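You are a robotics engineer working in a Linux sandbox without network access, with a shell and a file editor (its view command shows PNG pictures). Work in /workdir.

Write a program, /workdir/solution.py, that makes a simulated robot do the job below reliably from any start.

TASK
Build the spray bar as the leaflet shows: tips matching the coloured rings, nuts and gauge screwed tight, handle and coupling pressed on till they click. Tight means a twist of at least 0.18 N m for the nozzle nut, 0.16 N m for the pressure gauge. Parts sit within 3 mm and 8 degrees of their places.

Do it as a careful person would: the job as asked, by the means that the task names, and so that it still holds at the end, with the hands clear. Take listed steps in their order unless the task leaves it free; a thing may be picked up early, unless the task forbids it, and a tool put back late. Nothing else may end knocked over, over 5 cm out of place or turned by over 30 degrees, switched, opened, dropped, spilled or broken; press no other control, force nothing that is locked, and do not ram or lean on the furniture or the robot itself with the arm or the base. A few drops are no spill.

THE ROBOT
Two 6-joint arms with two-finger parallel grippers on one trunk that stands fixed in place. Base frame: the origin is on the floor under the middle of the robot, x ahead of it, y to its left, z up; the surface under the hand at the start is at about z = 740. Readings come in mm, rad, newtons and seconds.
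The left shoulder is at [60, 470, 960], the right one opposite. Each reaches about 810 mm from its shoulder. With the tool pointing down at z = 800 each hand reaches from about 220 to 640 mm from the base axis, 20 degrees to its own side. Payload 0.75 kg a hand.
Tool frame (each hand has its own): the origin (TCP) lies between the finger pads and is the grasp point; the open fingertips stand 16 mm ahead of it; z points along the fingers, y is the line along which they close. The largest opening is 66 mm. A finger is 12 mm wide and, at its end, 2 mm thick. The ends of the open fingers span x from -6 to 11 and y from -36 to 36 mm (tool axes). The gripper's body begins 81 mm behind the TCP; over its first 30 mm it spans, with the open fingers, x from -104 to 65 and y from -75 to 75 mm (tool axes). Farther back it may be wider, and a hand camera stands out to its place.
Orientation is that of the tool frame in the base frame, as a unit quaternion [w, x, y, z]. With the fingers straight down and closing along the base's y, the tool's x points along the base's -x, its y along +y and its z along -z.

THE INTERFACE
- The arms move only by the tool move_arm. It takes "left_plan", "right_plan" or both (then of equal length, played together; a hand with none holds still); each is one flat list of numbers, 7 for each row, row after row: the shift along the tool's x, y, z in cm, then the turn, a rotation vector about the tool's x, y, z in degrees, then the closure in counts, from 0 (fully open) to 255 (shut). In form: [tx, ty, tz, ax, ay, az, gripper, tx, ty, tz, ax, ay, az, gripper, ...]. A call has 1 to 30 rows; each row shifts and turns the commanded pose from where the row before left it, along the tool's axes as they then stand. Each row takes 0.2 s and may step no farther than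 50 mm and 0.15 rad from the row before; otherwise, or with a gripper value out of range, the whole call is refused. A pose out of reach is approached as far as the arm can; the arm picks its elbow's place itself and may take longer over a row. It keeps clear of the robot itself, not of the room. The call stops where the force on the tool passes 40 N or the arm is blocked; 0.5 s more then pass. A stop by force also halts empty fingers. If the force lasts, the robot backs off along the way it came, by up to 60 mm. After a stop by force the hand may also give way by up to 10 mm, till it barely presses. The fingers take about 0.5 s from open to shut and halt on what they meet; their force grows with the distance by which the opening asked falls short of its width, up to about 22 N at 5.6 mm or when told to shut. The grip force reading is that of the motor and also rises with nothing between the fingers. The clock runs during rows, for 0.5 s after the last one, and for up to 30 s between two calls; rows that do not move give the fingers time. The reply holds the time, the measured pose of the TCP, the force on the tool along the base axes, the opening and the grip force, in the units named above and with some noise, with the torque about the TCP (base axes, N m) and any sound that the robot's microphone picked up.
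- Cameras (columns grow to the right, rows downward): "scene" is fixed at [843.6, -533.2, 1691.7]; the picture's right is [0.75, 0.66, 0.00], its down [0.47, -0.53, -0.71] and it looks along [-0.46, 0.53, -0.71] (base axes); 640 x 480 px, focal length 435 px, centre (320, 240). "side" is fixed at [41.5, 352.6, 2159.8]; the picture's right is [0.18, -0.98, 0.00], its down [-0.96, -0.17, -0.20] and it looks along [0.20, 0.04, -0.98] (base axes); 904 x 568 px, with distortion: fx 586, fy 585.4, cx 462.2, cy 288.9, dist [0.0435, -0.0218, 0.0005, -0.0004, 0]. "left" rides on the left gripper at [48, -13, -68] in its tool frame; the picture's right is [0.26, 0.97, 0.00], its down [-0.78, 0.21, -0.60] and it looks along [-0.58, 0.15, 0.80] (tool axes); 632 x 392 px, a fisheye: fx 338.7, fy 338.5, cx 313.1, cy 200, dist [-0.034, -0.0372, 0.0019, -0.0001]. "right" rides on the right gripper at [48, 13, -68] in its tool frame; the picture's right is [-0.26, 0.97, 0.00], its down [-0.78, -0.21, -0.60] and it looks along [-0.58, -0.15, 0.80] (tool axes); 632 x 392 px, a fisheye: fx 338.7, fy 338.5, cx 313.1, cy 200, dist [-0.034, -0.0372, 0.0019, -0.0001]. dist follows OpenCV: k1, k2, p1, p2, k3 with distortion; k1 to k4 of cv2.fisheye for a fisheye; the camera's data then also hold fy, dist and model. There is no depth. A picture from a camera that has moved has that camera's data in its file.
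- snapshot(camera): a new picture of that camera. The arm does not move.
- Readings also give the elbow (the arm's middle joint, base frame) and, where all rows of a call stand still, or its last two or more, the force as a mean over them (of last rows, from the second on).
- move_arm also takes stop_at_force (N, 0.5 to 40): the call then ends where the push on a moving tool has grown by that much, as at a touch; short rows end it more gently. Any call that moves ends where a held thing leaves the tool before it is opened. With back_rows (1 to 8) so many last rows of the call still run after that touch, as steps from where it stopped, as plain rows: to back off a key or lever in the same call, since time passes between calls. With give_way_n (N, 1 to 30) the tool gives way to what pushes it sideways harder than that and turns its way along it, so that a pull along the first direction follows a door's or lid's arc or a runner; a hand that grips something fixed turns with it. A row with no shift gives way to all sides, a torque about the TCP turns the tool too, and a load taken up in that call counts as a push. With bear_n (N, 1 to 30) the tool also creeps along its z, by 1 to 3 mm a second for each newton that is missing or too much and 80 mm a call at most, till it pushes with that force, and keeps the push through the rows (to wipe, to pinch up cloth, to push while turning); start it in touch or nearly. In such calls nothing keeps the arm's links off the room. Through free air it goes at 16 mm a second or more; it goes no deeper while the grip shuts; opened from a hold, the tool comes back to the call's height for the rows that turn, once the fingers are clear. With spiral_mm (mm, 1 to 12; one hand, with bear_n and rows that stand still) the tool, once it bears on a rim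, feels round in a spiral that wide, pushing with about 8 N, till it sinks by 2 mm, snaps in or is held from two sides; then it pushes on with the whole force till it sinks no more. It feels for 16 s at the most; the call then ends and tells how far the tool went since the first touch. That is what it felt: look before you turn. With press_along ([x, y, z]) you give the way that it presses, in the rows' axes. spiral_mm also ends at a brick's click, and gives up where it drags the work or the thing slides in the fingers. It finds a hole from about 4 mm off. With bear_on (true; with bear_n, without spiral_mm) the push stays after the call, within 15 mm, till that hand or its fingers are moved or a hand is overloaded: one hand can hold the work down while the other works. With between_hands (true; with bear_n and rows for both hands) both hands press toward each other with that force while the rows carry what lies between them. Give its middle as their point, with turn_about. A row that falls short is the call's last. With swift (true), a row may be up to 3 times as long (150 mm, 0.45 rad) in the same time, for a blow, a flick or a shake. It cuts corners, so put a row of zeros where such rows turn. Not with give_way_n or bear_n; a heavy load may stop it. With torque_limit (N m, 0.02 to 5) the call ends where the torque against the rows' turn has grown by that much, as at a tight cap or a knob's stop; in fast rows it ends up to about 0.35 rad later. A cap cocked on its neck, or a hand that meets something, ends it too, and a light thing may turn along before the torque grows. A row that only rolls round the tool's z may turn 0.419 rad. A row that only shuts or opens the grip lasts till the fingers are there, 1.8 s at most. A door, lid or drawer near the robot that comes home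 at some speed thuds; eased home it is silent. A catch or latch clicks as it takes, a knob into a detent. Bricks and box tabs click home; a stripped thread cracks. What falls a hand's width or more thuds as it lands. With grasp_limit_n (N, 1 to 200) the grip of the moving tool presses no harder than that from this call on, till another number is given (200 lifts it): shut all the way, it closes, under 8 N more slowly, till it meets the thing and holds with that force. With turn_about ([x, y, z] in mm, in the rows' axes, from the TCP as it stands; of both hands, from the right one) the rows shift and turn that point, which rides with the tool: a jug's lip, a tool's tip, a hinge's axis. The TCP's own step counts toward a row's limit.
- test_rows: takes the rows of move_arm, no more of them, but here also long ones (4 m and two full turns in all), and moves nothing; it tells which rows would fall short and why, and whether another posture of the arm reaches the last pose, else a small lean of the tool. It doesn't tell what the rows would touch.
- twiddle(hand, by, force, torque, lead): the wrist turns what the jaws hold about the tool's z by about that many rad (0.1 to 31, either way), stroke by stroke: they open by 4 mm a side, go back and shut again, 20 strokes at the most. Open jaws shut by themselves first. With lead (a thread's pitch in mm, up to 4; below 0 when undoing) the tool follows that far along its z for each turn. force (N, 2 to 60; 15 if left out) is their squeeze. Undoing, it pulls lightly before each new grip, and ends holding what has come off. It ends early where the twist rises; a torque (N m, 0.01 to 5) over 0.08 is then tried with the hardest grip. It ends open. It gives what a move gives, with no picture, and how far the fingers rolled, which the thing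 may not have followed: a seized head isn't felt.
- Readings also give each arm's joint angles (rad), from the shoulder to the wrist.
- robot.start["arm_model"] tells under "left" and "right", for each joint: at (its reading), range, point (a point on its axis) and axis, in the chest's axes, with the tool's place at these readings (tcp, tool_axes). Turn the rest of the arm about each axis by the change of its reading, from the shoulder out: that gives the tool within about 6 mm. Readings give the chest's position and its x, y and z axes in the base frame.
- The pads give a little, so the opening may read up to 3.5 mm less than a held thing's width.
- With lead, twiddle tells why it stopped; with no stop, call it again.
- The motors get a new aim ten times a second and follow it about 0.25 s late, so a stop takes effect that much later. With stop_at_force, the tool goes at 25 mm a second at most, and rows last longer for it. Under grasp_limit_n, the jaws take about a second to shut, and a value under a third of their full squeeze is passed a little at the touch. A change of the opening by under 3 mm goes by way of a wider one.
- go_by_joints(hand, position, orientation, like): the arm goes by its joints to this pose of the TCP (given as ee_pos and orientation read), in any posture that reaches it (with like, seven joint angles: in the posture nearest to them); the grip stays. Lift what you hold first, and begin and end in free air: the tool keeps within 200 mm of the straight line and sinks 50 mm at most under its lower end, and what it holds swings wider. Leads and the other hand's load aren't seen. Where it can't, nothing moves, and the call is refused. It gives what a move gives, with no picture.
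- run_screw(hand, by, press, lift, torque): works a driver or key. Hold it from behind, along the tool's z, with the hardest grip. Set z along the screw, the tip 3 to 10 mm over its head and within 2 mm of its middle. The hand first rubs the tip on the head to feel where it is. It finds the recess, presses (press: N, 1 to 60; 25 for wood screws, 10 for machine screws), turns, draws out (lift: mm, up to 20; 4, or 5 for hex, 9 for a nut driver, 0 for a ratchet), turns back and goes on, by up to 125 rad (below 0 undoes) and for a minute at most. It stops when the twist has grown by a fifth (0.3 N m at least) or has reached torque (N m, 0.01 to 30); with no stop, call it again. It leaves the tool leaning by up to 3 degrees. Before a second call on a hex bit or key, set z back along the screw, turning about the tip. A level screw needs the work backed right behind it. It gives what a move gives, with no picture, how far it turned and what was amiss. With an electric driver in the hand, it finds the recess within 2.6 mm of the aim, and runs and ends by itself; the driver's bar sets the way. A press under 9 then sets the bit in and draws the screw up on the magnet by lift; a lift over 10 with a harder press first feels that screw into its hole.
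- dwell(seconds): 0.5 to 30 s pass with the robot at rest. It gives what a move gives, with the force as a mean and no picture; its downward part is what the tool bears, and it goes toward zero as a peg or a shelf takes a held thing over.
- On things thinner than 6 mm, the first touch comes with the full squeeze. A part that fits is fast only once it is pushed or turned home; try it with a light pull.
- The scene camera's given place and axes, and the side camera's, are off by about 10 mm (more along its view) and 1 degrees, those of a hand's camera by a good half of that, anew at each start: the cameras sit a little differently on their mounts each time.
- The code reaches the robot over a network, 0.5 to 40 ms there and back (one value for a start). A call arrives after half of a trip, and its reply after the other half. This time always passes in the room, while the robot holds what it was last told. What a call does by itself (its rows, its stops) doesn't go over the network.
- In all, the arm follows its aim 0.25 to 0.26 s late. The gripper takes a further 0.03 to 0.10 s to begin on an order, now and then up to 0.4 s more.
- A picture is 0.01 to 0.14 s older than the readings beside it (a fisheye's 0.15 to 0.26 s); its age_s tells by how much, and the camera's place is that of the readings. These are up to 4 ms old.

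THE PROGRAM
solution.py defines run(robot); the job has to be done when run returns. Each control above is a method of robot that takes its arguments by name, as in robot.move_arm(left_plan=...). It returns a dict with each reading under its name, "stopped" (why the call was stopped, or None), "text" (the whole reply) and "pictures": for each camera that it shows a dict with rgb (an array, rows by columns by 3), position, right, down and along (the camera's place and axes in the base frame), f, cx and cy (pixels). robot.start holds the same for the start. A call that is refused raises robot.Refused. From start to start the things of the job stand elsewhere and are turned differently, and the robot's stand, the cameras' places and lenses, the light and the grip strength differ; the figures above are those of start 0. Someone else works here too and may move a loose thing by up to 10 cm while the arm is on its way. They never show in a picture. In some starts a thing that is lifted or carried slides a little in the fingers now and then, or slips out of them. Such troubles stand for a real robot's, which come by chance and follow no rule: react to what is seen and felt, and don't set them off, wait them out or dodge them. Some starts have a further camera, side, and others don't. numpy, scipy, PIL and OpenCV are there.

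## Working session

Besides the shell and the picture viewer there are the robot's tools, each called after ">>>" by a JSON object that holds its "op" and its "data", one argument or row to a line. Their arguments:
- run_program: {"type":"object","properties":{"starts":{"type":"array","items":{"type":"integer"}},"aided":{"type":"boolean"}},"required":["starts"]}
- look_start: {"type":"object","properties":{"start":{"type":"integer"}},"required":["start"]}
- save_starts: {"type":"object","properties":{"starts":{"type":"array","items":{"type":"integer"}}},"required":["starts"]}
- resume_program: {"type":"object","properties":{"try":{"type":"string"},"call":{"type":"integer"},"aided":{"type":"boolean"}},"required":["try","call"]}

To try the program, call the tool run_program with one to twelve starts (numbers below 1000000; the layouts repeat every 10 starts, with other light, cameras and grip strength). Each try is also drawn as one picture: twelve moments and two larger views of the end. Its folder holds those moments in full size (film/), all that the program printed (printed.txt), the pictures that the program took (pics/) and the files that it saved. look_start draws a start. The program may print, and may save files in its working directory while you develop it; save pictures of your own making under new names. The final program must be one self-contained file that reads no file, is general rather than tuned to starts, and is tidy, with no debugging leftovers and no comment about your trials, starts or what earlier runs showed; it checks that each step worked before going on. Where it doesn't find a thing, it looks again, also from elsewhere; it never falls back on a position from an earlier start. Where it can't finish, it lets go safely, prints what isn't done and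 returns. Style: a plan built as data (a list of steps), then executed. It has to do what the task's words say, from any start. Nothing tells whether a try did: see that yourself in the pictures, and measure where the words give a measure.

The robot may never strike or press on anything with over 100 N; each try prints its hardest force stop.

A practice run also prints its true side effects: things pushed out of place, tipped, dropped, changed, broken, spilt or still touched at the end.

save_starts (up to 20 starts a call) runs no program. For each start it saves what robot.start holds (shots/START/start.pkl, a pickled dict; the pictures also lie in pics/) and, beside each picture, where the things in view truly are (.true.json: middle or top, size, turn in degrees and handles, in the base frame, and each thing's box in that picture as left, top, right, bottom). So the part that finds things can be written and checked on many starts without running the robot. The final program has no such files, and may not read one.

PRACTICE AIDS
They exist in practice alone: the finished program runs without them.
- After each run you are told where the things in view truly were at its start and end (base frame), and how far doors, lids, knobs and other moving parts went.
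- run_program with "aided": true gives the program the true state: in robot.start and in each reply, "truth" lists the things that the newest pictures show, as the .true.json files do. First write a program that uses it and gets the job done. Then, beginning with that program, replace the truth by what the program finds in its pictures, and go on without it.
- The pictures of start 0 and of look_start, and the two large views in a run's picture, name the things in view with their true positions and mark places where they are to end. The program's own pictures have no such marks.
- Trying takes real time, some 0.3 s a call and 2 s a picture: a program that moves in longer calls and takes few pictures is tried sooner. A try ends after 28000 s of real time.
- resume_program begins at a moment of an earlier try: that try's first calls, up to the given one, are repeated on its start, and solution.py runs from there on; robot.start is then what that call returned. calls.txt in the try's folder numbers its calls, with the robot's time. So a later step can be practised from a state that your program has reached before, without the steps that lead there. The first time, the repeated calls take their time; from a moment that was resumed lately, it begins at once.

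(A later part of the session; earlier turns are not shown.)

```bash
cd /workdir/runs/003_start0 && ls . pics film | head -90 | tr '\n' ' '; cut -c1-600 printed.txt | head -70; head -5 calls.txt
```

```text
.: calls.txt film film.png pics printed.txt solution.py  film: 00_0s.png 01_5s.png 02_5s.png 03_11s.png 04_17s.png 05_22s.png 06_22s.png 07_27s.png 08_33s.png 09_38s.png 10_38s.png 11_41s.png  pics: 000_left.json 000_left.png 000_right.json 000_right.png 000_scene.json 000_scene.png 000_side.json 000_side.png 002_right.json 002_right.png 032_right.json 032_right.png 035_right.json 035_right.png 037_right.json 037_right.png 041_right.json 041_right.png 043_right.json 043_right.png 045_right.json 045_right.png 047_right.json 047_right.png 050_right.json 050_right.png 052_left.json 052_left.png 056_left.json 056_left.png 058_left.json 058_left.png 060_left.json 060_left.png /workdir/runs/003_start0 3.13.15 (main, Aug  5 2026, 12:25:43) [GCC 15.3.0] 2 ['Refused', 'start']
dict_keys(['stopped', 'text', 'time', 'left_ee_pos', 'left_orientation', 'left_force', 'left_torque', 'left_width', 'left_gripper_force', 'left_joint angles', 'left_elbow', 'right_ee_pos', 'right_orientation', 'right_force', 'right_torque', 'right_width', 'right_gripper_force', 'right_joint angles', 'right_elbow', 'chest position', 'chest axes', 'truth', 'pictures', 'arm_model'])
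right cmd [ 400. -150.  950.] err [-1.3 -1.   1.8] [-0.23  0.23 -0.11] F [-8.3, -8.3, -1.6] None [] t 1.2 0.82
time: 1.2
left_ee_pos: [330.7, 121.3, 1053.3]
left_orientation: [-0.005, 0.002, 1.0, 0.007]
left_force: [-1.7, 3.2, -1.5]
left_torque: [-0.2, -0.12, 0.02]
left_width: 65.9
left_gripper_force: 0.1
left_joint angles: [0.911, 0.302, 0.0, 1.189, 0.002, 1.669, 0.906]
left_elbow: [150.1, 355.1, 1229.2]
right_ee_pos: [398.7, -151.0, 951.8]
right_orientation: [-0.002, 0.001, 1.0, -0.002]
right_force: [-8.3, -8.3, -1.6]
right_torque: [-0.16, 0.29, -0.02]
right_width: 65.9
right_gripper_force: 0.1
right_joint angles: [0.756, 0.403, 0.0, 1.372, 0.002, 1.372, 0.756]
right_elbow: [186.2, -352.2, 1212.1]
right joints allow a turn about the tool's z of: [2.269, -3.665]
chest position: [0.0, 0.2, 960.0]
chest axes: [[1.0, 0.0, 0.0], [0.0, 1.0, 0.0], [0.0, 0.0, 1.0]]
dict_keys(['stopped', 'text', 'time', 'left_ee_pos', 'left_orientation', 'left_force', 'left_torque', 'left_width', 'left_gripper_force', 'left_joint angles', 'left_elbow', 'right_ee_pos', 'right_orientation', 'right_force', 'right_torque', 'right_width', 'right_gripper_force', 'right_joint angles', 'right_elbow', "right joints allow a turn about the tool's z of", 'chest position', 'chest axes', 'truth', 'pictures'])
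snap 1.57 ['stopped', 'text', 'taken', 'truth', 'pictures'] None
taken
[{'name': 'nozzle strainer', 'centre': [283.0, -54.0, 764.0], 'size': [19.0, 19.0, 33.0], 'yaw': 147.0, 'tilt': 0, 'foot_top_z': [748.0, 781.0]}, {'name': 'red spray tip', 'centre': [304.0, -131.0, 759.0], 'size': [19.0, 19.0, 22.0], 'yaw': 51.0, 'tilt': 0, 'foot_top_z': [748.0, 770.0]}, {'name': 'nozzle strainer', 'centre': [382.0, 194.0, 764.0], 'size': [19.0, 19.0, 33.0], 'yaw': -36.0, 'tilt': 0, 'foot_top_z': [748.0, 781.0]}, {'name': 'yellow spray tip', 'centre': [574.0, -7.0, 759.0], 'size': [19.0, 19.0, 22.0], 'yaw': 126.0, 'tilt': 0, 'foot_top_z': [748.0, 770.0]}, {'name': 'nozzle stra
right cmd [ 400. -150.  950.] err [-1.  -0.7  1.8] [-0.11  0.23 -0.11] F [-7.1, -6.4, -0.7] None [] t 1.9 0.67
right cmd [ 401. -150.  950.] err [-1.9 -0.6  1.9] [-0.11  0.11  0.  ] F [-7.7, -6.9, -1.1] None [] t 2.6 0.67
right cmd [ 402. -150.  950.] err [-1.5 -0.3  1.7] [0.   0.11 0.11] F [-10.3, -8.5, -0.9] None [] t 3.3 0.57
right cmd [ 403. -150.  950.] err [-2.4 -0.2  1.8] [0.   0.   0.11] F [-9.7, -8.5, -1.9] None [] t 4.0 0.48
right cmd [ 404. -150.  950.] err [-2.8 -0.4  1.5] [0.   0.   0.11] F [-10.3, -8.5, -2.1] None [] t 4.7 0.47
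right cmd [ 405. -150.  950.] err [-2.9 -0.4  1.4] [0.   0.   0.11] F [-10.1, -8.6, -1.7] None [] t 5.4 0.54
right cmd [ 406. -150.  950.] err [-3.  -0.6  1.3] [0.   0.   0.11] F [-11.1, -9.6, -2.9] None [] t 6.2 1.23
right cmd [ 405. -150.  950.] err [-1.9 -0.5  1.3] [0.11 0.   0.11] F [-7.4, -5.8, -1.6] None [] t 6.9 0.58
right cmd [ 404. -150.  950.] err [-0.8 -0.4  1.3] [0.11 0.   0.11] F [-2.1, -2.8, 0.7] None [] t 7.6 0.58
right cmd [ 403. -150.  950.] err [ 0.2 -0.4  1.3] [0.11 0.   0.11] F [-3.3, -2.0, 0.6] None [] t 8.3 0.58
right cmd [ 402. -150.  950.] err [ 1.2 -0.4  1.3] [0.11 0.   0.11] F [1.7, 2.2, 2.6] None [] t 9.0 0.59
right cmd [ 401. -150.  950.] err [ 1.9 -0.1  0.8] [0.11 0.   0.  ] F [6.7, 4.6, 2.8] None [] t 9.7 0.55
right cmd [ 400. -150.  950.] err [2.6 0.2 0.6] [0. 0. 0.] F [5.8, 4.5, 1.9] None [] t 10.4 0.55
right cmd [ 400. -150.  951.] err [ 2.3  0.4 -0.5] [0. 0. 0.] F [5.0, 4.5, 2.1] None [] t 11.1 0.54
right cmd [ 400. -150.  952.] err [ 1.7  0.  -1.9] [0.   0.11 0.  ] F [7.0, 5.6, 1.0] None [] t 11.8 1.22
right cmd [ 400. -150.  953.] err [ 1.6 -0.1 -2.9] [0.   0.11 0.  ] F [3.8, 3.3, -1.1] None [] t 12.6 0.68
right cmd [ 400. -150.  954.] err [ 1.4 -0.4 -3.8] [-0.11  0.11  0.  ] F [3.0, 1.9, -0.9] None [] t 13.3 0.58
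right cmd [ 400. -150.  955.] err [ 0.9 -0.9 -4.7] [-0.34  0.34  0.  ] F [-1.9, -1.9, -3.7] None [] t 14.0 0.6
right cmd [ 400. -150.  956.] err [ 0.7 -1.1 -5.6] [-0.34  0.34  0.  ] F [0.6, 0.3, -3.6] None [] t 14.7 0.63
right cmd [ 400. -150.  955.] err [ 0.5 -0.8 -4.4] [-0.34  0.23  0.  ] F [2.5, 2.7, -1.6] None [] t 15.4 0.61
right cmd [ 400. -150.  954.] err [ 0.5 -0.8 -3.4] [-0.34  0.23  0.  ] F [4.9, 4.1, 0.1] None [] t 16.1 0.57
right cmd [ 400. -150.  953.] err [ 0.5 -0.8 -2.4] [-0.34  0.23  0.  ] F [7.0, 5.6, 2.0] None [] t 16.8 0.58
right cmd [ 400. -150.  952.] err [ 0.8 -0.4 -1.4] [-0.23  0.23  0.  ] F [6.9, 6.5, 2.7] None [] t 17.5 1.12
right cmd [ 400. -150.  951.] err [ 1.3  0.  -0.6] [-0.11  0.11  0.  ] F [5.9, 5.4, 2.8] None [] t 18.2 0.47
right cmd [ 400. -150.  950.] err [ 0.8 -0.2 -0.5] [-0.11  0.11  0.  ] F [4.5, 5.0, 1.9] None [] t 19.1 0.61
right cmd [ 480. -120.  890.] err [-1.7 -0.2  1.1] [ 0.   -0.11  0.11] F [-14.4, -11.6, -1.7] None [] t 20.5 1.22
snap 1.46  None
right cmd [ 480. -250.  870.] err [-1.  -0.5 -9.5] [-0.34  1.03 -0.11] F [13.8, 7.6, -1.6] None [] t 22.0 1.18
snap 1.59  None
right cmd [ 320. -400.  850.] err [ 0.6  4.4 -0.8] [0.46 0.34 0.11] F [8.8, 2.1, -3.0] None [] t 24.1 1.48
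snap 1.68  None
right cmd [ 304. -131.  850.] err [-1.  -2.5  3.3] [0.23 0.   0.11] F [-6.6, -8.6, 0.1] None [] t 26.4 1.89
right cmd [ 304. -131.  805.] err [2.6 2.7 6.8] [ 0.46 -0.34  0.11] F [1.5, 2.4, 4.0] None [] t 27.3 0.75
snap 2.0  None
right cmd [283. -54. 820.] err [ 0.1 -0.5  2.2] [ 0.11 -0.11  0.11] F [-5.7, -10.0, 1.1] None [] t 28.5 1.07
snap 1.54  None
right cmd [ 380. -190.  815.] err [-0.1 -1.  -6.6] [-0.57  0.8  -0.11] F [11.1, 7.7, -4.2] None [] t 30.2 1.37
snap 1.35  None
right cmd [ 310. -250.  850.] err [ 2.3  1.2 -3. ] [-0.23  0.46 -0.11] F [7.2, 6.6, -3.5] None [] t 31.5 1.22
snap 1.43  None
right cmd [ 330. -300. 1000.] err [-2.5 -1.8 -7. ] [-0.34  0.92  0.  ] F [1.0, 1.6, -6.3] None [] t 33.2 1.3
snap 1.58  None
left cmd [480. 180. 880.] err [-4.   0.8  2.3] [0.23 0.46 0.34] F [-10.7, 7.1, -0.4] None [] t 35.4 1.58
1 1.2 s move_arm
2 1.2 s snapshot
3 1.9 s move_arm
4 2.6 s move_arm
5 3.3 s move_arm
```

View /workdir/runs/003_start0/film.png

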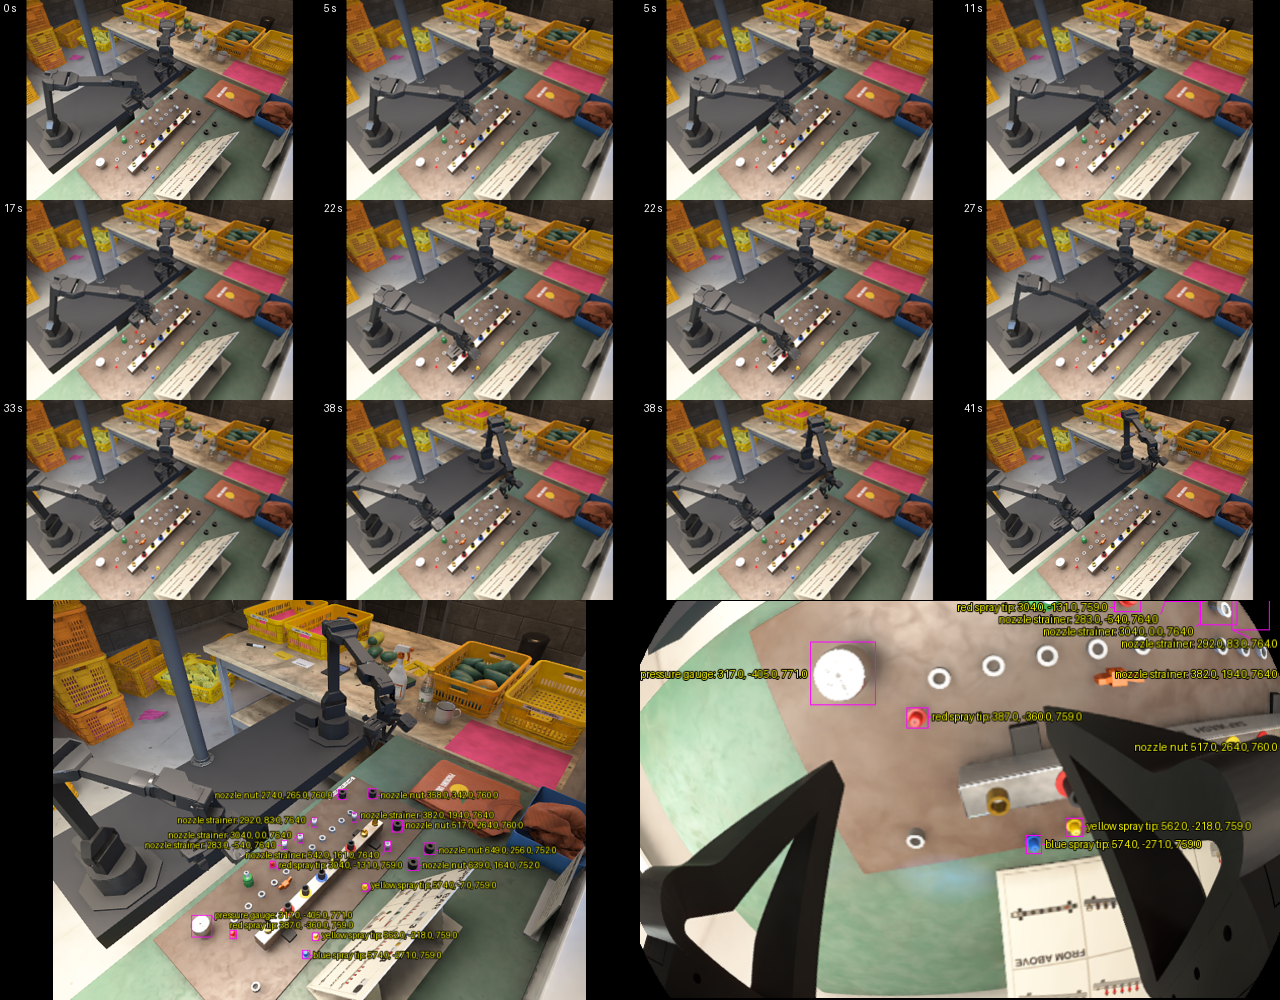

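```bash
cd /workdir && cat > sheet.py <<'E'
import sys
from PIL import Image, ImageDraw
def sheet(files,out,cols=3,s=1.0,box=None):
    ims=[]
    for f in files:
        im=Image.open(f).convert('RGB') if isinstance(f,str) else Image.fromarray(f)
        if box: im=im.crop(box)
        im=im.resize((int(im.width*s),int(im.height*s)),Image.LANCZOS)
        if isinstance(f,str): ImageDraw.Draw(im).text((3,3),f.split('/')[-1],fill=(0,255,255))
        ims.append(im)
    w=max(i.width for i in ims);h=max(i.height for i in ims)
    W=Image.new('RGB',(w*cols,h*((len(ims)+cols-1)//cols)))
    for i,im in enumerate(ims): W.paste(im,((i%cols)*w,(i//cols)*h))
    W.save(out)
if __name__=='__main__':
    a=sys.argv
    box=tuple(map(int,a[4].split(','))) if a[4]!='-' else None
    sheet(a[5:],a[1],int(a[2]),float(a[3]),box)
E
P=runs/003_start0/pics; python3 sheet.py v/a.png 3 1 - $P/0{32,35,37,41,43,45,47}_right.png $P/0{52,56,58,60}_left.png
```

```text
(no output)
```

View /workdir/v/a.png

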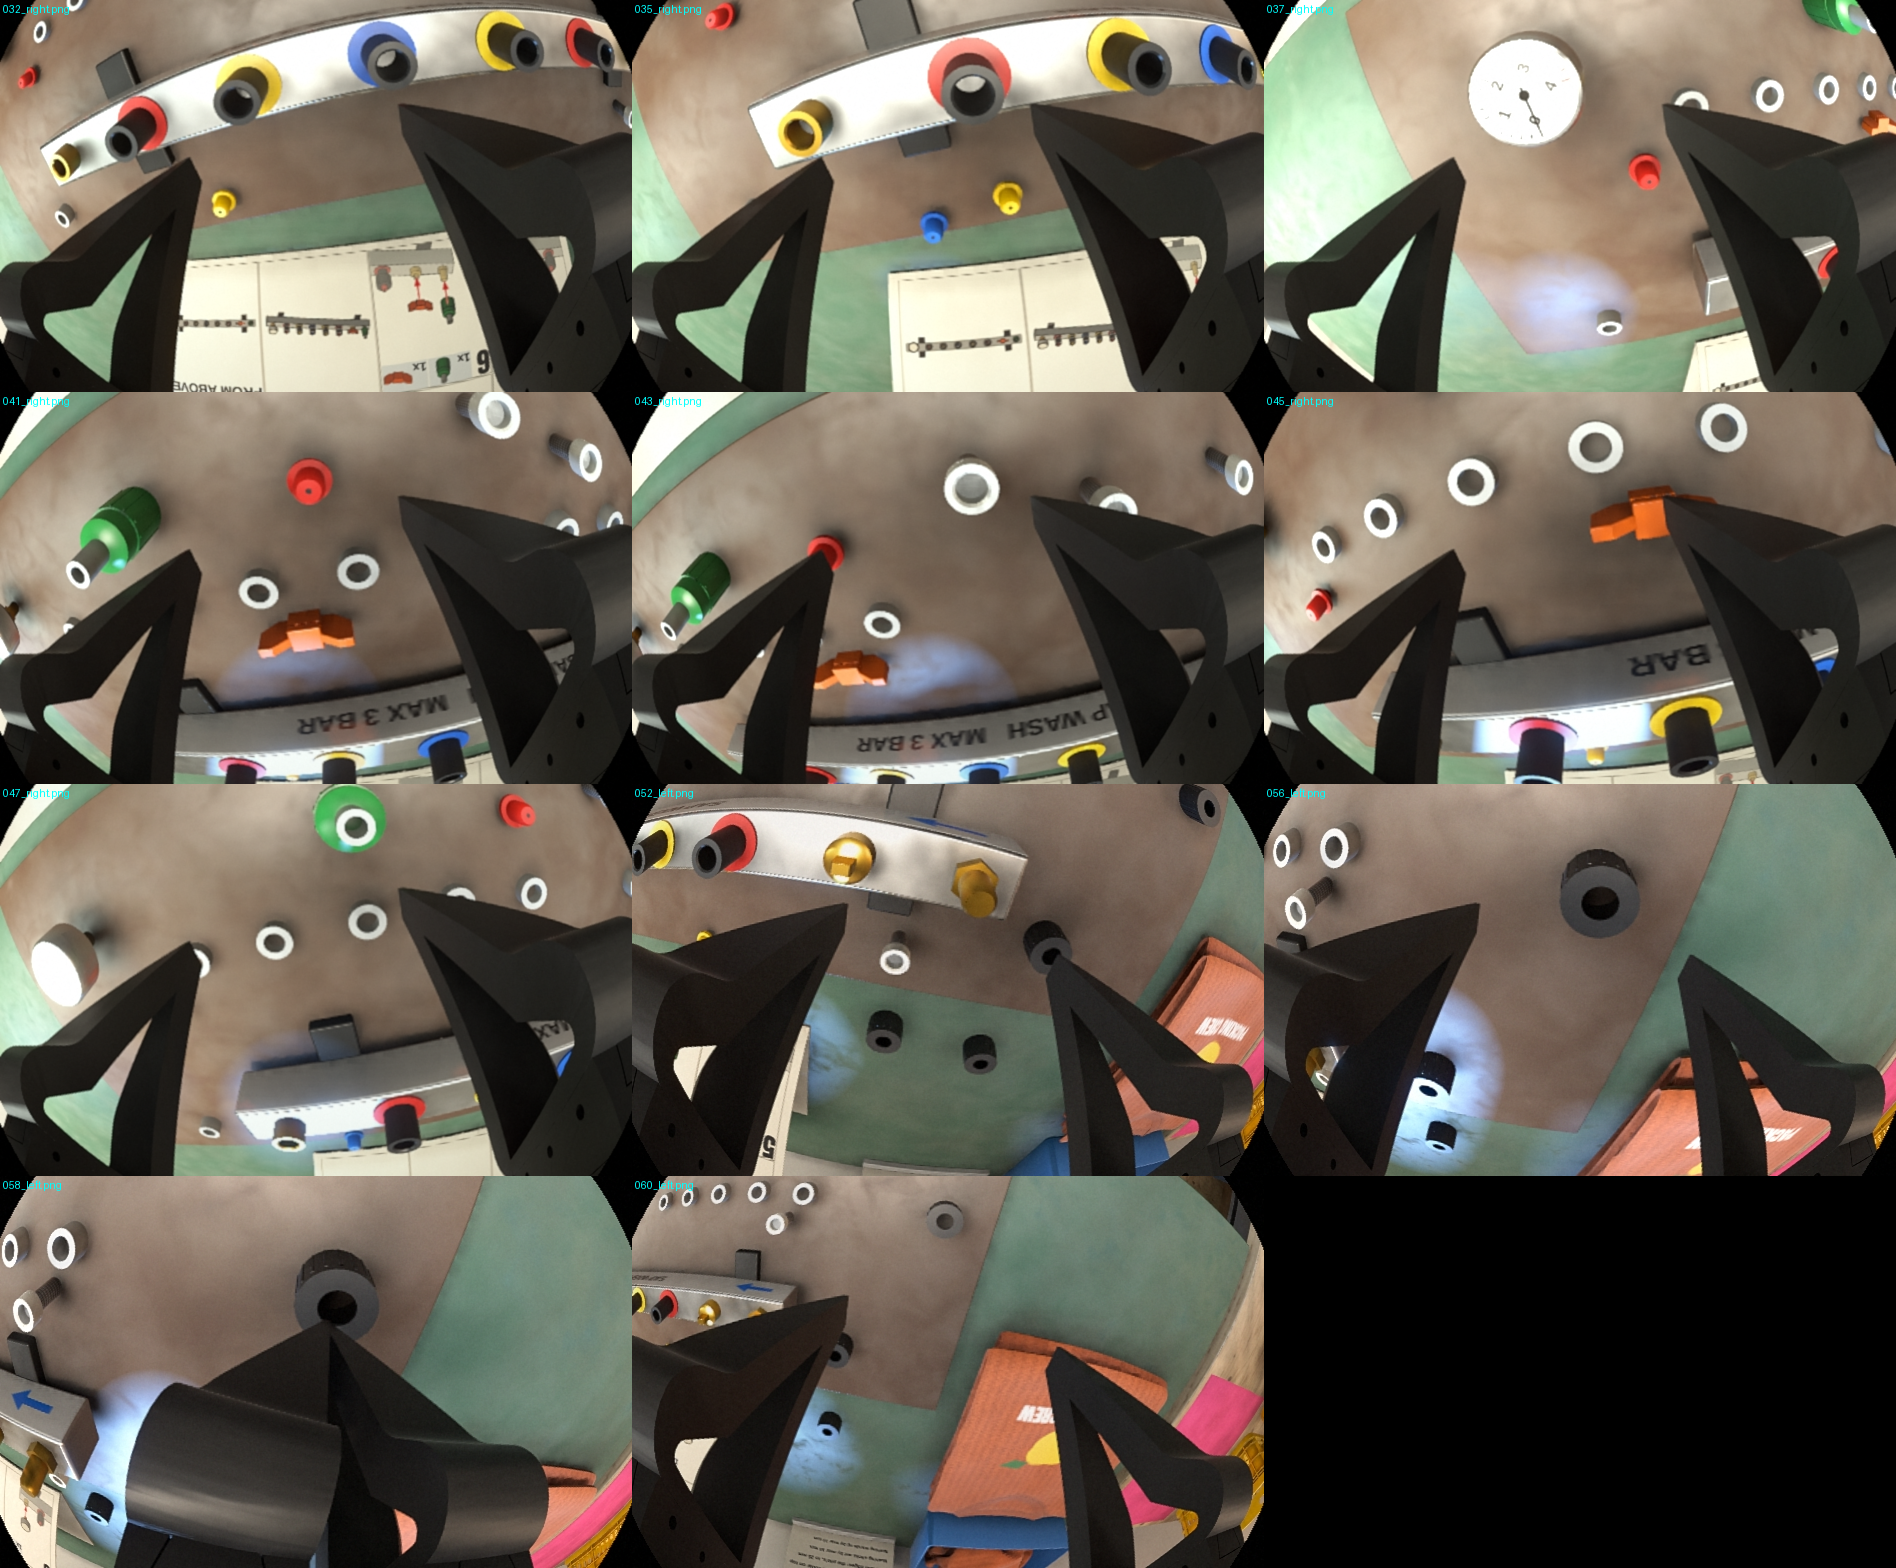

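```bash
cd /workdir && python3 - <<'E'
from PIL import Image
P='runs/003_start0/pics/'
L=[('041_right.png',(50,80,190,220)),('041_right.png',(240,170,380,310)),('041_right.png',(450,0,620,120)),('052_left.png',(150,10,290,150)),('052_left.png',(280,30,420,170)),('047_right.png',(0,110,140,250)),('058_left.png',(0,40,140,180)),('045_right.png',(200,252,340,392)),('045_right.png',(0,140,140,280)),('035_right.png',(240,140,400,280)),('035_right.png',(100,60,240,200)),('058_left.png',(0,230,140,370))]
W=Image.new('RGB',(1800,1350))
for i,(f,b) in enumerate(L):
    W.paste(Image.open(P+f).crop(b).resize((450,int(450*(b[3]-b[1])/(b[2]-b[0]))),Image.LANCZOS),((i%4)*450,(i//4)*450))
W.save('v/a.png')
E
```

```text
(no output)
```

View /workdir/v/a.png

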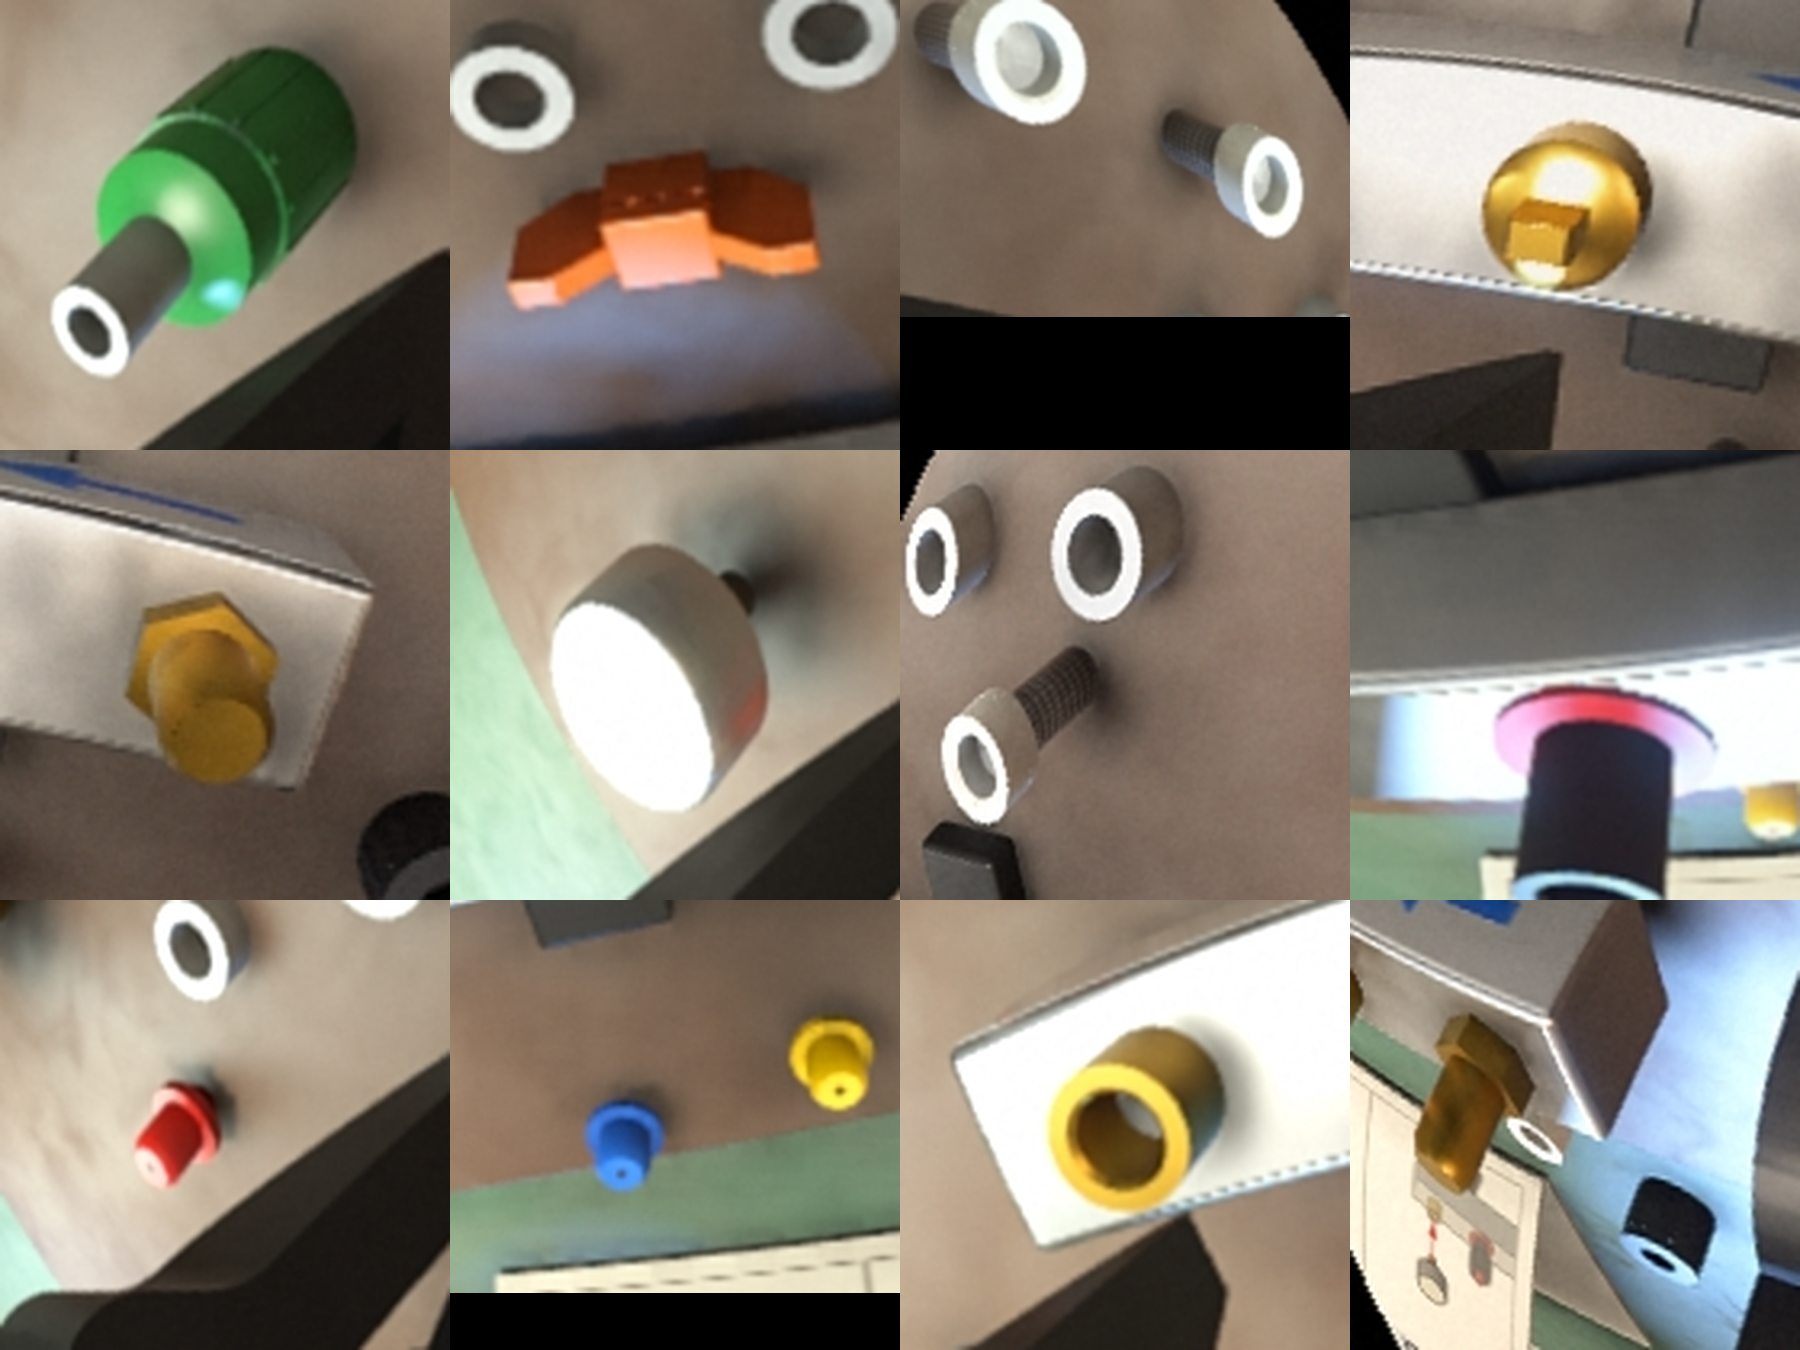

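```bash
mkdir -p /workdir/dev && cd /workdir/dev && cat > rec.py <<'E'
"""Development only: records every call and reply."""
import pickle, time, numpy as np
class Rec:
    def __init__(s, robot):
        s.r=robot; s.start=robot.start; s.Refused=robot.Refused; s.n=0
        s.f=open('log.pkl','wb'); s.dump('start',{},robot.start)
    def dump(s,name,kw,r):
        pickle.dump((s.n,name,kw,r),s.f); s.f.flush()
    def note(s,name,data):
        s.dump('note',{'name':name},data)
    def __getattr__(s,name):
        def call(**kw):
            r=getattr(s.r,name)(**kw); s.n+=1; s.dump(name,kw,r); return r
        return call
def load(run):
    import glob
    if isinstance(run,int): run=glob.glob(f'/workdir/runs/{run:03d}_*')[0]
    out=[]
    with open(run+'/log.pkl','rb') as f:
        while True:
            try: out.append(pickle.load(f))
            except (EOFError,pickle.UnpicklingError): break
    return out
E
cat > kin.py <<'E'
import numpy as np, cv2
from scipy.spatial.transform import Rotation as Rot
DOWN=np.diag([-1.,1,-1])
def rot(v): return cv2.Rodrigues(np.asarray(v,float))[0]
def rotvec(R): return Rot.from_matrix(R).as_rotvec()
def q2R(q): return Rot.from_quat([q[1],q[2],q[3],q[0]]).as_matrix()
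def pose(R,p):
    T=np.eye(4); T[:3,:3]=R; T[:3,3]=p; return T
def inv(T): return pose(T[:3,:3].T,-T[:3,:3].T@T[:3,3])
def ortho(R):
    u,_,v=np.linalg.svd(R); return u@v
J6=[0,1,3,4,5,6]
class Chain:
    def __init__(s,start,h):
        m=start['arm_model'][h]; o=np.array([0,0,960.])
        s.at=np.array(m['at'])[J6]; s.lim=np.array(m['range'])[J6]
        s.pt=np.array(m['point'])[J6]+o; a=np.array(m['axis'])[J6]; s.ax=a/np.linalg.norm(a,axis=1)[:,None]
        s.T0=pose(ortho(np.array(m['tool_axes']).T),np.array(m['tcp'])+o)
    def fk(s,q,jac=False):
        T=np.eye(4); A=[];P=[]
        for i in range(6):
            A.append(T[:3,:3]@s.ax[i]); P.append(T[:3,:3]@s.pt[i]+T[:3,3])
            R=rot(s.ax[i]*(q[i]-s.at[i])); T=T@pose(R,s.pt[i]-R@s.pt[i])
        T=T@s.T0
        if not jac: return T
        A=np.array(A);P=np.array(P)
        return T,np.vstack([np.cross(A,T[:3,3]-P).T,A.T]),A,P
    def ik(s,T,q):
        q=np.array(q,float)
        for _ in range(30):
            F,J,_,_=s.fk(q,True)
            e=np.r_[T[:3,3]-F[:3,3],200*rotvec(T[:3,:3]@F[:3,:3].T)]
            if np.abs(e).max()<1e-4: break
            J=J.copy(); J[3:]*=200
            d=np.linalg.solve(J.T@J+1*np.eye(6),J.T@e); q+=d*min(1,0.4/np.abs(d).max())
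        return q,np.abs(e).max()
def reading(r,h): return pose(q2R(r[h+'_orientation']),r[h+'_ee_pos'])
def joints(r,h): return np.array(r[h+'_joint angles'])[J6]
def rows_between(A,B,g,step=30,ang=0.14):
    rv=rotvec(A[:3,:3].T@B[:3,:3]); d=B[:3,3]-A[:3,3]
    n=int(max(1,np.ceil(np.linalg.norm(d)/step),np.ceil(np.linalg.norm(rv)/ang)))
    rows=[];Rc=A[:3,:3]
    for i in range(n):
        rows+=[*(Rc.T@d/n/10),*np.degrees(rv/n),g]; Rc=Rc@rot(rv/n)
    return [float(x) for x in rows]
E
cat > ../solution.py <<'E'
import sys; sys.path.insert(0,'/workdir/dev')
from rec import Rec
from kin import *
def run(robot):
    robot=Rec(robot); rng=np.random.default_rng(1)
    ch={h:Chain(robot.start,h) for h in('left','right')}
    cmd={h:reading(robot.start,h) for h in ch}
    def go(h,T,g=0):
        r=robot.move_arm(**{h+'_plan':rows_between(cmd[h],T,g,45)}); cmd[h]=T; robot.note('cmd',(h,T))
        if r['stopped']: print(r['text'])
        return r
    go('left',pose(DOWN,[330,400,1000]))
    for h,sg in(('right',-1),('left',1)):
        n=0
        while n<36:
            p=np.array([rng.uniform(290,500),sg*rng.uniform(-30,330),rng.uniform(885,980)])
            yaw=-sg*rng.uniform(-0.9,1.5) if p[0]<430 else -sg*rng.uniform(-0.4,0.8)
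            R=rot(np.r_[rng.normal(0,0.12,2),0])@rot([0,0,yaw])@DOWN
            T=pose(R,p); q,e=ch[h].ik(T,ch[h].at)
            if e>0.1 or q[2]<0.35 or np.abs(rotvec(cmd[h][:3,:3].T@R)).max()>2.5: continue
            n+=1
            go(h,T); robot.dwell(seconds=0.5); robot.snapshot(camera=h)
        go(h,pose(DOWN,[330,sg*400,1000]))
    robot.snapshot(camera='side'); robot.snapshot(camera='scene')
E
```

```text
(no output)
```

>>> {"op": "run_program", "data": {
  "starts": [0,11]
}}

```text
start 0: the program ran to its end; ended at 207 s after 221 calls; force stops 0; side effects: none; picture: runs/004_start0/film.png
truly, at the start (base frame, mm): nozzle strainer middle [283.0, -54.0, 764.0], turned 147.0 degrees; red spray tip middle [304.0, -131.0, 759.0], turned 51.0 degrees; nozzle strainer middle [382.0, 194.0, 764.0], turned -36.0 degrees; yellow spray tip middle [574.0, -7.0, 759.0], turned 126.0 degrees; nozzle strainer middle [304.0, 0.0, 764.0], turned -163.0 degrees; blue spray tip middle [574.0, -271.0, 759.0], turned 57.0 degrees; nozzle strainer middle [542.0, 161.0, 764.0], turned -89.0 degrees; yellow spray tip middle [562.0, -218.0, 759.0], turned 41.0 degrees; nozzle strainer middle [292.0, 83.0, 764.0], turned -167.0 degrees; red spray tip middle [387.0, -360.0, 759.0], turned 129.0 degrees; nozzle nut middle [358.0, 342.0, 760.0], turned -151.0 degrees; nozzle nut middle [517.0, 264.0, 760.0], turned 13.0 degrees; nozzle nut middle [649.0, 256.0, 752.0], turned -41.0 degrees; nozzle nut middle [274.0, 265.0, 760.0], turned -24.0 degrees; nozzle nut middle [639.0, 164.0, 752.0], turned 27.0 degrees; pressure gauge middle [317.0, -405.0, 771.0], turned 141.0 degrees
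truly, at the end (base frame, mm): nozzle strainer middle [283.0, -54.0, 764.0], turned 147.0 degrees; red spray tip middle [304.0, -131.0, 759.0], turned 51.0 degrees; nozzle strainer middle [382.0, 194.0, 764.0], turned -36.0 degrees; yellow spray tip middle [574.0, -7.0, 759.0], turned 126.0 degrees; nozzle strainer middle [304.0, 0.0, 764.0], turned -163.0 degrees; blue spray tip middle [574.0, -271.0, 759.0], turned 57.0 degrees; nozzle strainer middle [542.0, 161.0, 764.0], turned -89.0 degrees; yellow spray tip middle [562.0, -218.0, 759.0], turned 41.0 degrees; nozzle strainer middle [292.0, 83.0, 764.0], turned -167.0 degrees; red spray tip middle [387.0, -360.0, 759.0], turned 129.0 degrees; nozzle nut middle [358.0, 342.0, 760.0], turned -151.0 degrees; nozzle nut middle [517.0, 264.0, 760.0], turned 13.0 degrees; nozzle nut middle [649.0, 256.0, 752.0], turned -41.0 degrees; nozzle nut middle [274.0, 265.0, 760.0], turned -24.0 degrees; nozzle nut middle [639.0, 164.0, 752.0], turned 27.0 degrees; pressure gauge middle [317.0, -405.0, 771.0], turned 141.0 degrees

start 11: the program ran to its end; ended at 208 s after 221 calls; force stops 0; side effects: none; picture: runs/004_start11/film.png
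truly, at the start (base frame, mm): nozzle strainer middle [398.0, 362.0, 764.0], turned 109.0 degrees; red spray tip middle [616.0, 7.0, 759.0], turned 15.0 degrees; nozzle strainer middle [399.0, 459.0, 756.0], turned 32.0 degrees; yellow spray tip middle [353.0, -351.0, 759.0], turned -123.0 degrees; nozzle strainer middle [438.0, 7.0, 764.0], turned 101.0 degrees; blue spray tip middle [318.0, -190.0, 759.0], turned -80.0 degrees; nozzle strainer middle [342.0, 270.0, 764.0], turned -167.0 degrees; yellow spray tip middle [423.0, -35.0, 759.0], turned -20.0 degrees; nozzle strainer middle [596.0, 213.0, 764.0], turned -70.0 degrees; red spray tip middle [392.0, -97.0, 759.0], turned -23.0 degrees; nozzle nut middle [675.0, 178.0, 752.0], turned 45.0 degrees; nozzle nut middle [432.0, 302.0, 760.0], turned -144.0 degrees; nozzle nut middle [357.0, 95.0, 760.0], turned -19.0 degrees; nozzle nut middle [695.0, 256.0, 752.0], turned 89.0 degrees; nozzle nut middle [523.0, 378.0, 760.0], turned -177.0 degrees; pressure gauge middle [589.0, -481.0, 771.0], turned 81.0 degrees
truly, at the end (base frame, mm): nozzle strainer middle [398.0, 362.0, 764.0], turned 109.0 degrees; red spray tip middle [616.0, 7.0, 759.0], turned 15.0 degrees; nozzle strainer middle [399.0, 459.0, 756.0], turned 32.0 degrees; yellow spray tip middle [353.0, -351.0, 759.0], turned -123.0 degrees; nozzle strainer middle [438.0, 7.0, 764.0], turned 101.0 degrees; blue spray tip middle [318.0, -190.0, 759.0], turned -80.0 degrees; nozzle strainer middle [342.0, 270.0, 764.0], turned -167.0 degrees; yellow spray tip middle [423.0, -35.0, 759.0], turned -20.0 degrees; nozzle strainer middle [596.0, 213.0, 764.0], turned -70.0 degrees; red spray tip middle [392.0, -97.0, 759.0], turned -23.0 degrees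; nozzle nut middle [675.0, 178.0, 752.0], turned 45.0 degrees; nozzle nut middle [432.0, 302.0, 760.0], turned -144.0 degrees; nozzle nut middle [357.0, 95.0, 760.0], turned -19.0 degrees; nozzle nut middle [695.0, 256.0, 752.0], turned 89.0 degrees; nozzle nut middle [523.0, 378.0, 760.0], turned -177.0 degrees; pressure gauge middle [589.0, -481.0, 771.0], turned 81.0 degrees
```

```bash
ls -la --time-style=full-iso /workdir/runs/*/log.pkl /workdir/runs/*/solution.py
```

```text
-rw-r--r-- 1 agent agent     2506 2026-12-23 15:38:15.635062352 +0000 /workdir/runs/003_start0/solution.py
-rw-r--r-- 1 agent agent 60310517 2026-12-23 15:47:54.848600143 +0000 /workdir/runs/004_start0/log.pkl
-rw-r--r-- 1 agent agent     1138 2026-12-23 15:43:03.969842116 +0000 /workdir/runs/004_start0/solution.py
-rw-r--r-- 1 agent agent 60310532 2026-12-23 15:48:07.652600539 +0000 /workdir/runs/004_start11/log.pkl
-rw-r--r-- 1 agent agent     1138 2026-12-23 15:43:02.964430045 +0000 /workdir/runs/004_start11/solution.py
```

```bash
cd /workdir/dev && df -h /workdir | tail -1; python3 -c "import matplotlib; print(matplotlib.__version__)"; pip list 2>/dev/null | head -30; cat > an1.py <<'E'
from rec import load
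from kin import *
np.set_printoptions(precision=2,suppress=True,linewidth=200)
for run in ['004_start0','004_start11']:
    L=load('/workdir/runs/'+run); st=L[0][3]
    ch={h:Chain(st,h) for h in('left','right')}
    D={h:[] for h in ch}; last={h:reading(st,h) for h in ch}
    for i,(n,name,kw,r) in enumerate(L):
        if name=='note' and i+1<len(L) and L[i+1][1]=='dwell':
            h,T=r; m=L[i-1][3]; d=L[i+1][3]
            q=joints(d,h); qc,_=ch[h].ik(T,q); 
            A=last[h]; Tb=pose(T[:3,:3]@rot(0.05*rotvec(T[:3,:3].T@A[:3,:3])),T[:3,3]+0.05*(A[:3,3]-T[:3,3]))
            qb,_=ch[h].ik(Tb,qc); qa,_=ch[h].ik(A,qc)
            F=ch[h].fk(q); M=reading(d,h)
            D[h].append(np.r_[q-qc,qc-qb,joints(m,h)-q,F[:3,3]-M[:3,3],qc])
        if name=='note': last[r[0]]=r[1]
    for h in D:
        d=np.array(D[h]); print(run,h,'fk err',d[:,18:21].mean(0),d[:,18:21].std(0),'settle',np.abs(d[:,12:18]).max(0)*1000)
        for j in range(6):
            p=d[:,6+j]>0.002; m=d[:,6+j]<-0.002
            print(j,'+ %.1f %.1f  - %.1f %.1f'%(d[p,j].mean()*1e3,d[p,j].std()*1e3,d[m,j].mean()*1e3,d[m,j].std()*1e3), np.round(d[p,j]*1e3)[:14], np.round(d[m,j]*1e3)[:14])
E
python3 an1.py
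```

```text
/dev/vda        252G  1.7G   80G   3% /
004_start0 left fk err [0.04 0.03 0.03] [0.3  0.28 0.33] settle [4. 4. 8. 7. 6. 6.]
0 + -0.1 3.5  - -2.1 3.7 [-5.  3. -2. -3. -1.  3. -2.  6. -8.  2.  1.  3.  4. -1.] [ -5.  -2.  -0.   0.  -3.   2.  -2. -11.  -2.  -7.  -3.  -6.   2.   2.]
1 + -4.7 5.3  - 12.9 6.7 [ -9.  -7.  -5. -10. -10.   1.  -7. -11.  -7.  -3.   2.  -1.   8. -11.] [10.  2.  7. 12. 19. 14. 23. 22. 15. 10. 10. 20.  2.]
2 + -5.9 5.4  - 3.2 9.5 [ -0.  -7.  -8.  -6. -17.  -9. -10.  -6.  -5.  -3.   5.] [  8.   5.  15.   2.   9.  15.   5.   1.  -8.  -8.  -5. -19.  17.  10.]
3 + 0.6 5.1  - 8.0 5.0 [  6.   4.  -5.  -7.   4.   1. -10.   1.  -2.   0.  -2.   3.   5.   9.] [ 8.  2.  9. 10.  3. 10. -2. -1.  8. 11. 16.  9.  5. 11.]
4 + 1.0 6.5  - 3.7 4.2 [ 0. -7. -3. -7. -4. -2. -5. -1. -2.  1.  2. 11.  5. 10.] [ 4. -1.  5. -2. 12.  8.  3.  4.  1.]
5 + -1.3 4.7  - 2.1 4.8 [-8. -1. -2. -1. -7.  8.  1.  4. -6. -4.  1.  1.  0. -4.] [-4. -0.  0. -2.  2. 12. -6.  2. -1.  5.  4. -5.  6.  6.]
004_start0 right fk err [ 0.02  0.02 -0.02] [0.27 0.31 0.33] settle [ 3.  6. 11. 10.  9.  5.]
0 + -1.0 2.8  - 1.2 3.7 [-1.  1. -2.  3. -2. -6.  1. -1. -0.  2.  3. -5. -2.  2.] [ 1.  4. -4. 10.  7.  0.  1.  1.  1. -3. -1. -5.  3.  1.]
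1 + -5.6 4.5  - 15.3 5.6 [ -8. -11. -11.  -3.  -5.  -6. -10.  -8.  -8.  -9.  -8.  -3.  -3.   3.] [ 8.  4. 13. 12. 21. 19. 17. 17. 20. 26. 13. 15. 14.]
2 + -7.9 6.9  - 4.3 9.0 [  0.   1.   6.  -9. -12. -10. -24. -11.  -7.  -7.  -4. -13. -16.  -5.] [ 15.  17.  11.   3.   3.   8.  18.   8.  -0.   5. -15.   2.  -8.  11.]
3 + 2.7 3.6  - 7.4 3.2 [ 8. -3.  3. -1.  1. -1.  2.  3.  1. 11.  4.  7. -0.  4.] [ 5.  9.  3.  4.  4.  9.  4.  6.  9.  3.  8. 11.  6.  8.]
4 + 0.0 6.0  - 6.0 5.3 [ -8.  -4.  -6.   4.   1.   3. -10.   3.  -5.   9.   7.   6.  12.  -2.] [-2. -0. -4.  3. 14.  6. 13.  3.  8. 10.  4. 12. 11.  6.]
5 + -4.9 3.5  - 1.5 3.7 [-5. -2. -3.  4. -6. -3. -9. -1. -8. -9. -6. -7. -3. -5.] [-4.  1.  1. -1.  4.  2.  2.  9.  5. -7.  2.  4. -2.  4.]
004_start11 left fk err [ 0.02  0.05 -0.09] [0.29 0.28 0.32] settle [ 4.  5. 11.  4.  4.  5.]
0 + -0.3 2.8  - -0.7 2.2 [-4.  0. -2. -4.  6. -3. -4.  1.  3. -1. -1.  1. -0.  3.] [-0. -4.  2.  2. -3.  1.  0. -4.  1. -4. -1. -0.  3. -0.]
1 + -1.2 8.8  - 17.3 5.6 [ -4. -12. -10.  -8.  -4.   1.  -5.  -4.  -4.  -2.  -5.   6.  32.  -3.] [15.  6. 11. 17. 20. 17. 23. 25. 19. 18. 13. 28. 14.]
2 + -11.1 6.0  - -1.1 16.2 [ -5.  -4.  -8. -16. -11. -13. -15.  -8. -26.  -8.  -9.] [  7.  16.   3.   6.  14.   5.   3.  -4.  -6.  12. -16. -61.   6.   5.]
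3 + -1.7 4.4  - 5.6 4.5 [  2.   4.  -5. -10.  -1.  -3. -10.   0.   1.   1.  -4.  -1.  -2.   4.] [ 7.  0.  6. 12.  2.  4. -2.  1.  4. 11. 11.  6.  0. 13.]
4 + 4.4 8.9  - 8.3 5.1 [-7. -0. -3.  4. -4. -0. -6.  4.  2. 10. 12. 11.  0.  1.] [ 1.  4.  4. 10.  6. 10.  8. 17. 15.]
5 + -1.9 4.7  - 1.9 3.9 [-8. -7. -8.  6.  1.  5. -4.  1. -5. -4. -2. -4.  7.  2.] [ 0. -6. -4. -1.  3.  7.  3.  2.  3.  2.  2. -2. -1. 11.]
004_start11 right fk err [-0.03 -0.2  -0.06] [0.27 0.3  0.31] settle [ 4.  6. 14. 11. 14.  9.]
0 + -0.4 2.6  - -4.3 2.9 [-1.  1. -2.  3. -2. -0. -2.  4.  3.  4.  1. -2. -0. -3.] [ -5. -10.  -4.  -5.   1.  -1.  -0.  -1.  -5.  -8.  -8.  -3.  -4.  -6.]
1 + -7.7 3.8  - 11.8 5.3 [ -5.  -2. -10.  -4.  -6. -10. -13. -10. -11. -10. -12.  -7. -12.  -4.] [10. 12.  8.  6.  2. 15. 14. 14. 19. 22.  7. 15.  9.]
2 + -4.0 4.5  - 6.8 7.1 [ -6.  -5.  -0.  -4.  -4.  -6.  -1.  -5.  -4.   3.  -1.  -9. -15.   5.] [ -2.   8.   5.   5.  16.  12.  12.   8.   4.  16.  -0.   8. -16.   9.]
3 + 4.5 4.7  - 9.9 4.7 [11. -5.  3.  8.  3. -1.  7.  8.  1. 14.  1.  7.  3.  4.] [12. 16. 11.  4. 11. 11.  2.  9. 14.  6.  3. 16. 11.  3.]
4 + -1.4 4.2  - 2.1 4.9 [ 3. -3.  0. -4. -7. -2. -4.  1. -8.  2. -1.  8. -3.  2.] [  7.   3.  -5.   3.  -2.   4.  -1.   5.   0.   3.   3.   7.  11. -10.]
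5 + -4.8 4.1  - -3.7 5.8 [ -2.  -1.  -2.  -5.  -6.  -9.   1.   2. -12.  -4.  -2.   1.  -8.  -8.] [ -8. -16.  -2.   1. -11.  -3.  -1.   3.   3. -17.  -3.  -1.   0.  -1.]Traceback (most recent call last):
  File "<string>", line 1, in <module>
    import matplotlib; print(matplotlib.__version__)
    ^^^^^^^^^^^^^^^^^
ModuleNotFoundError: No module named 'matplotlib'
```

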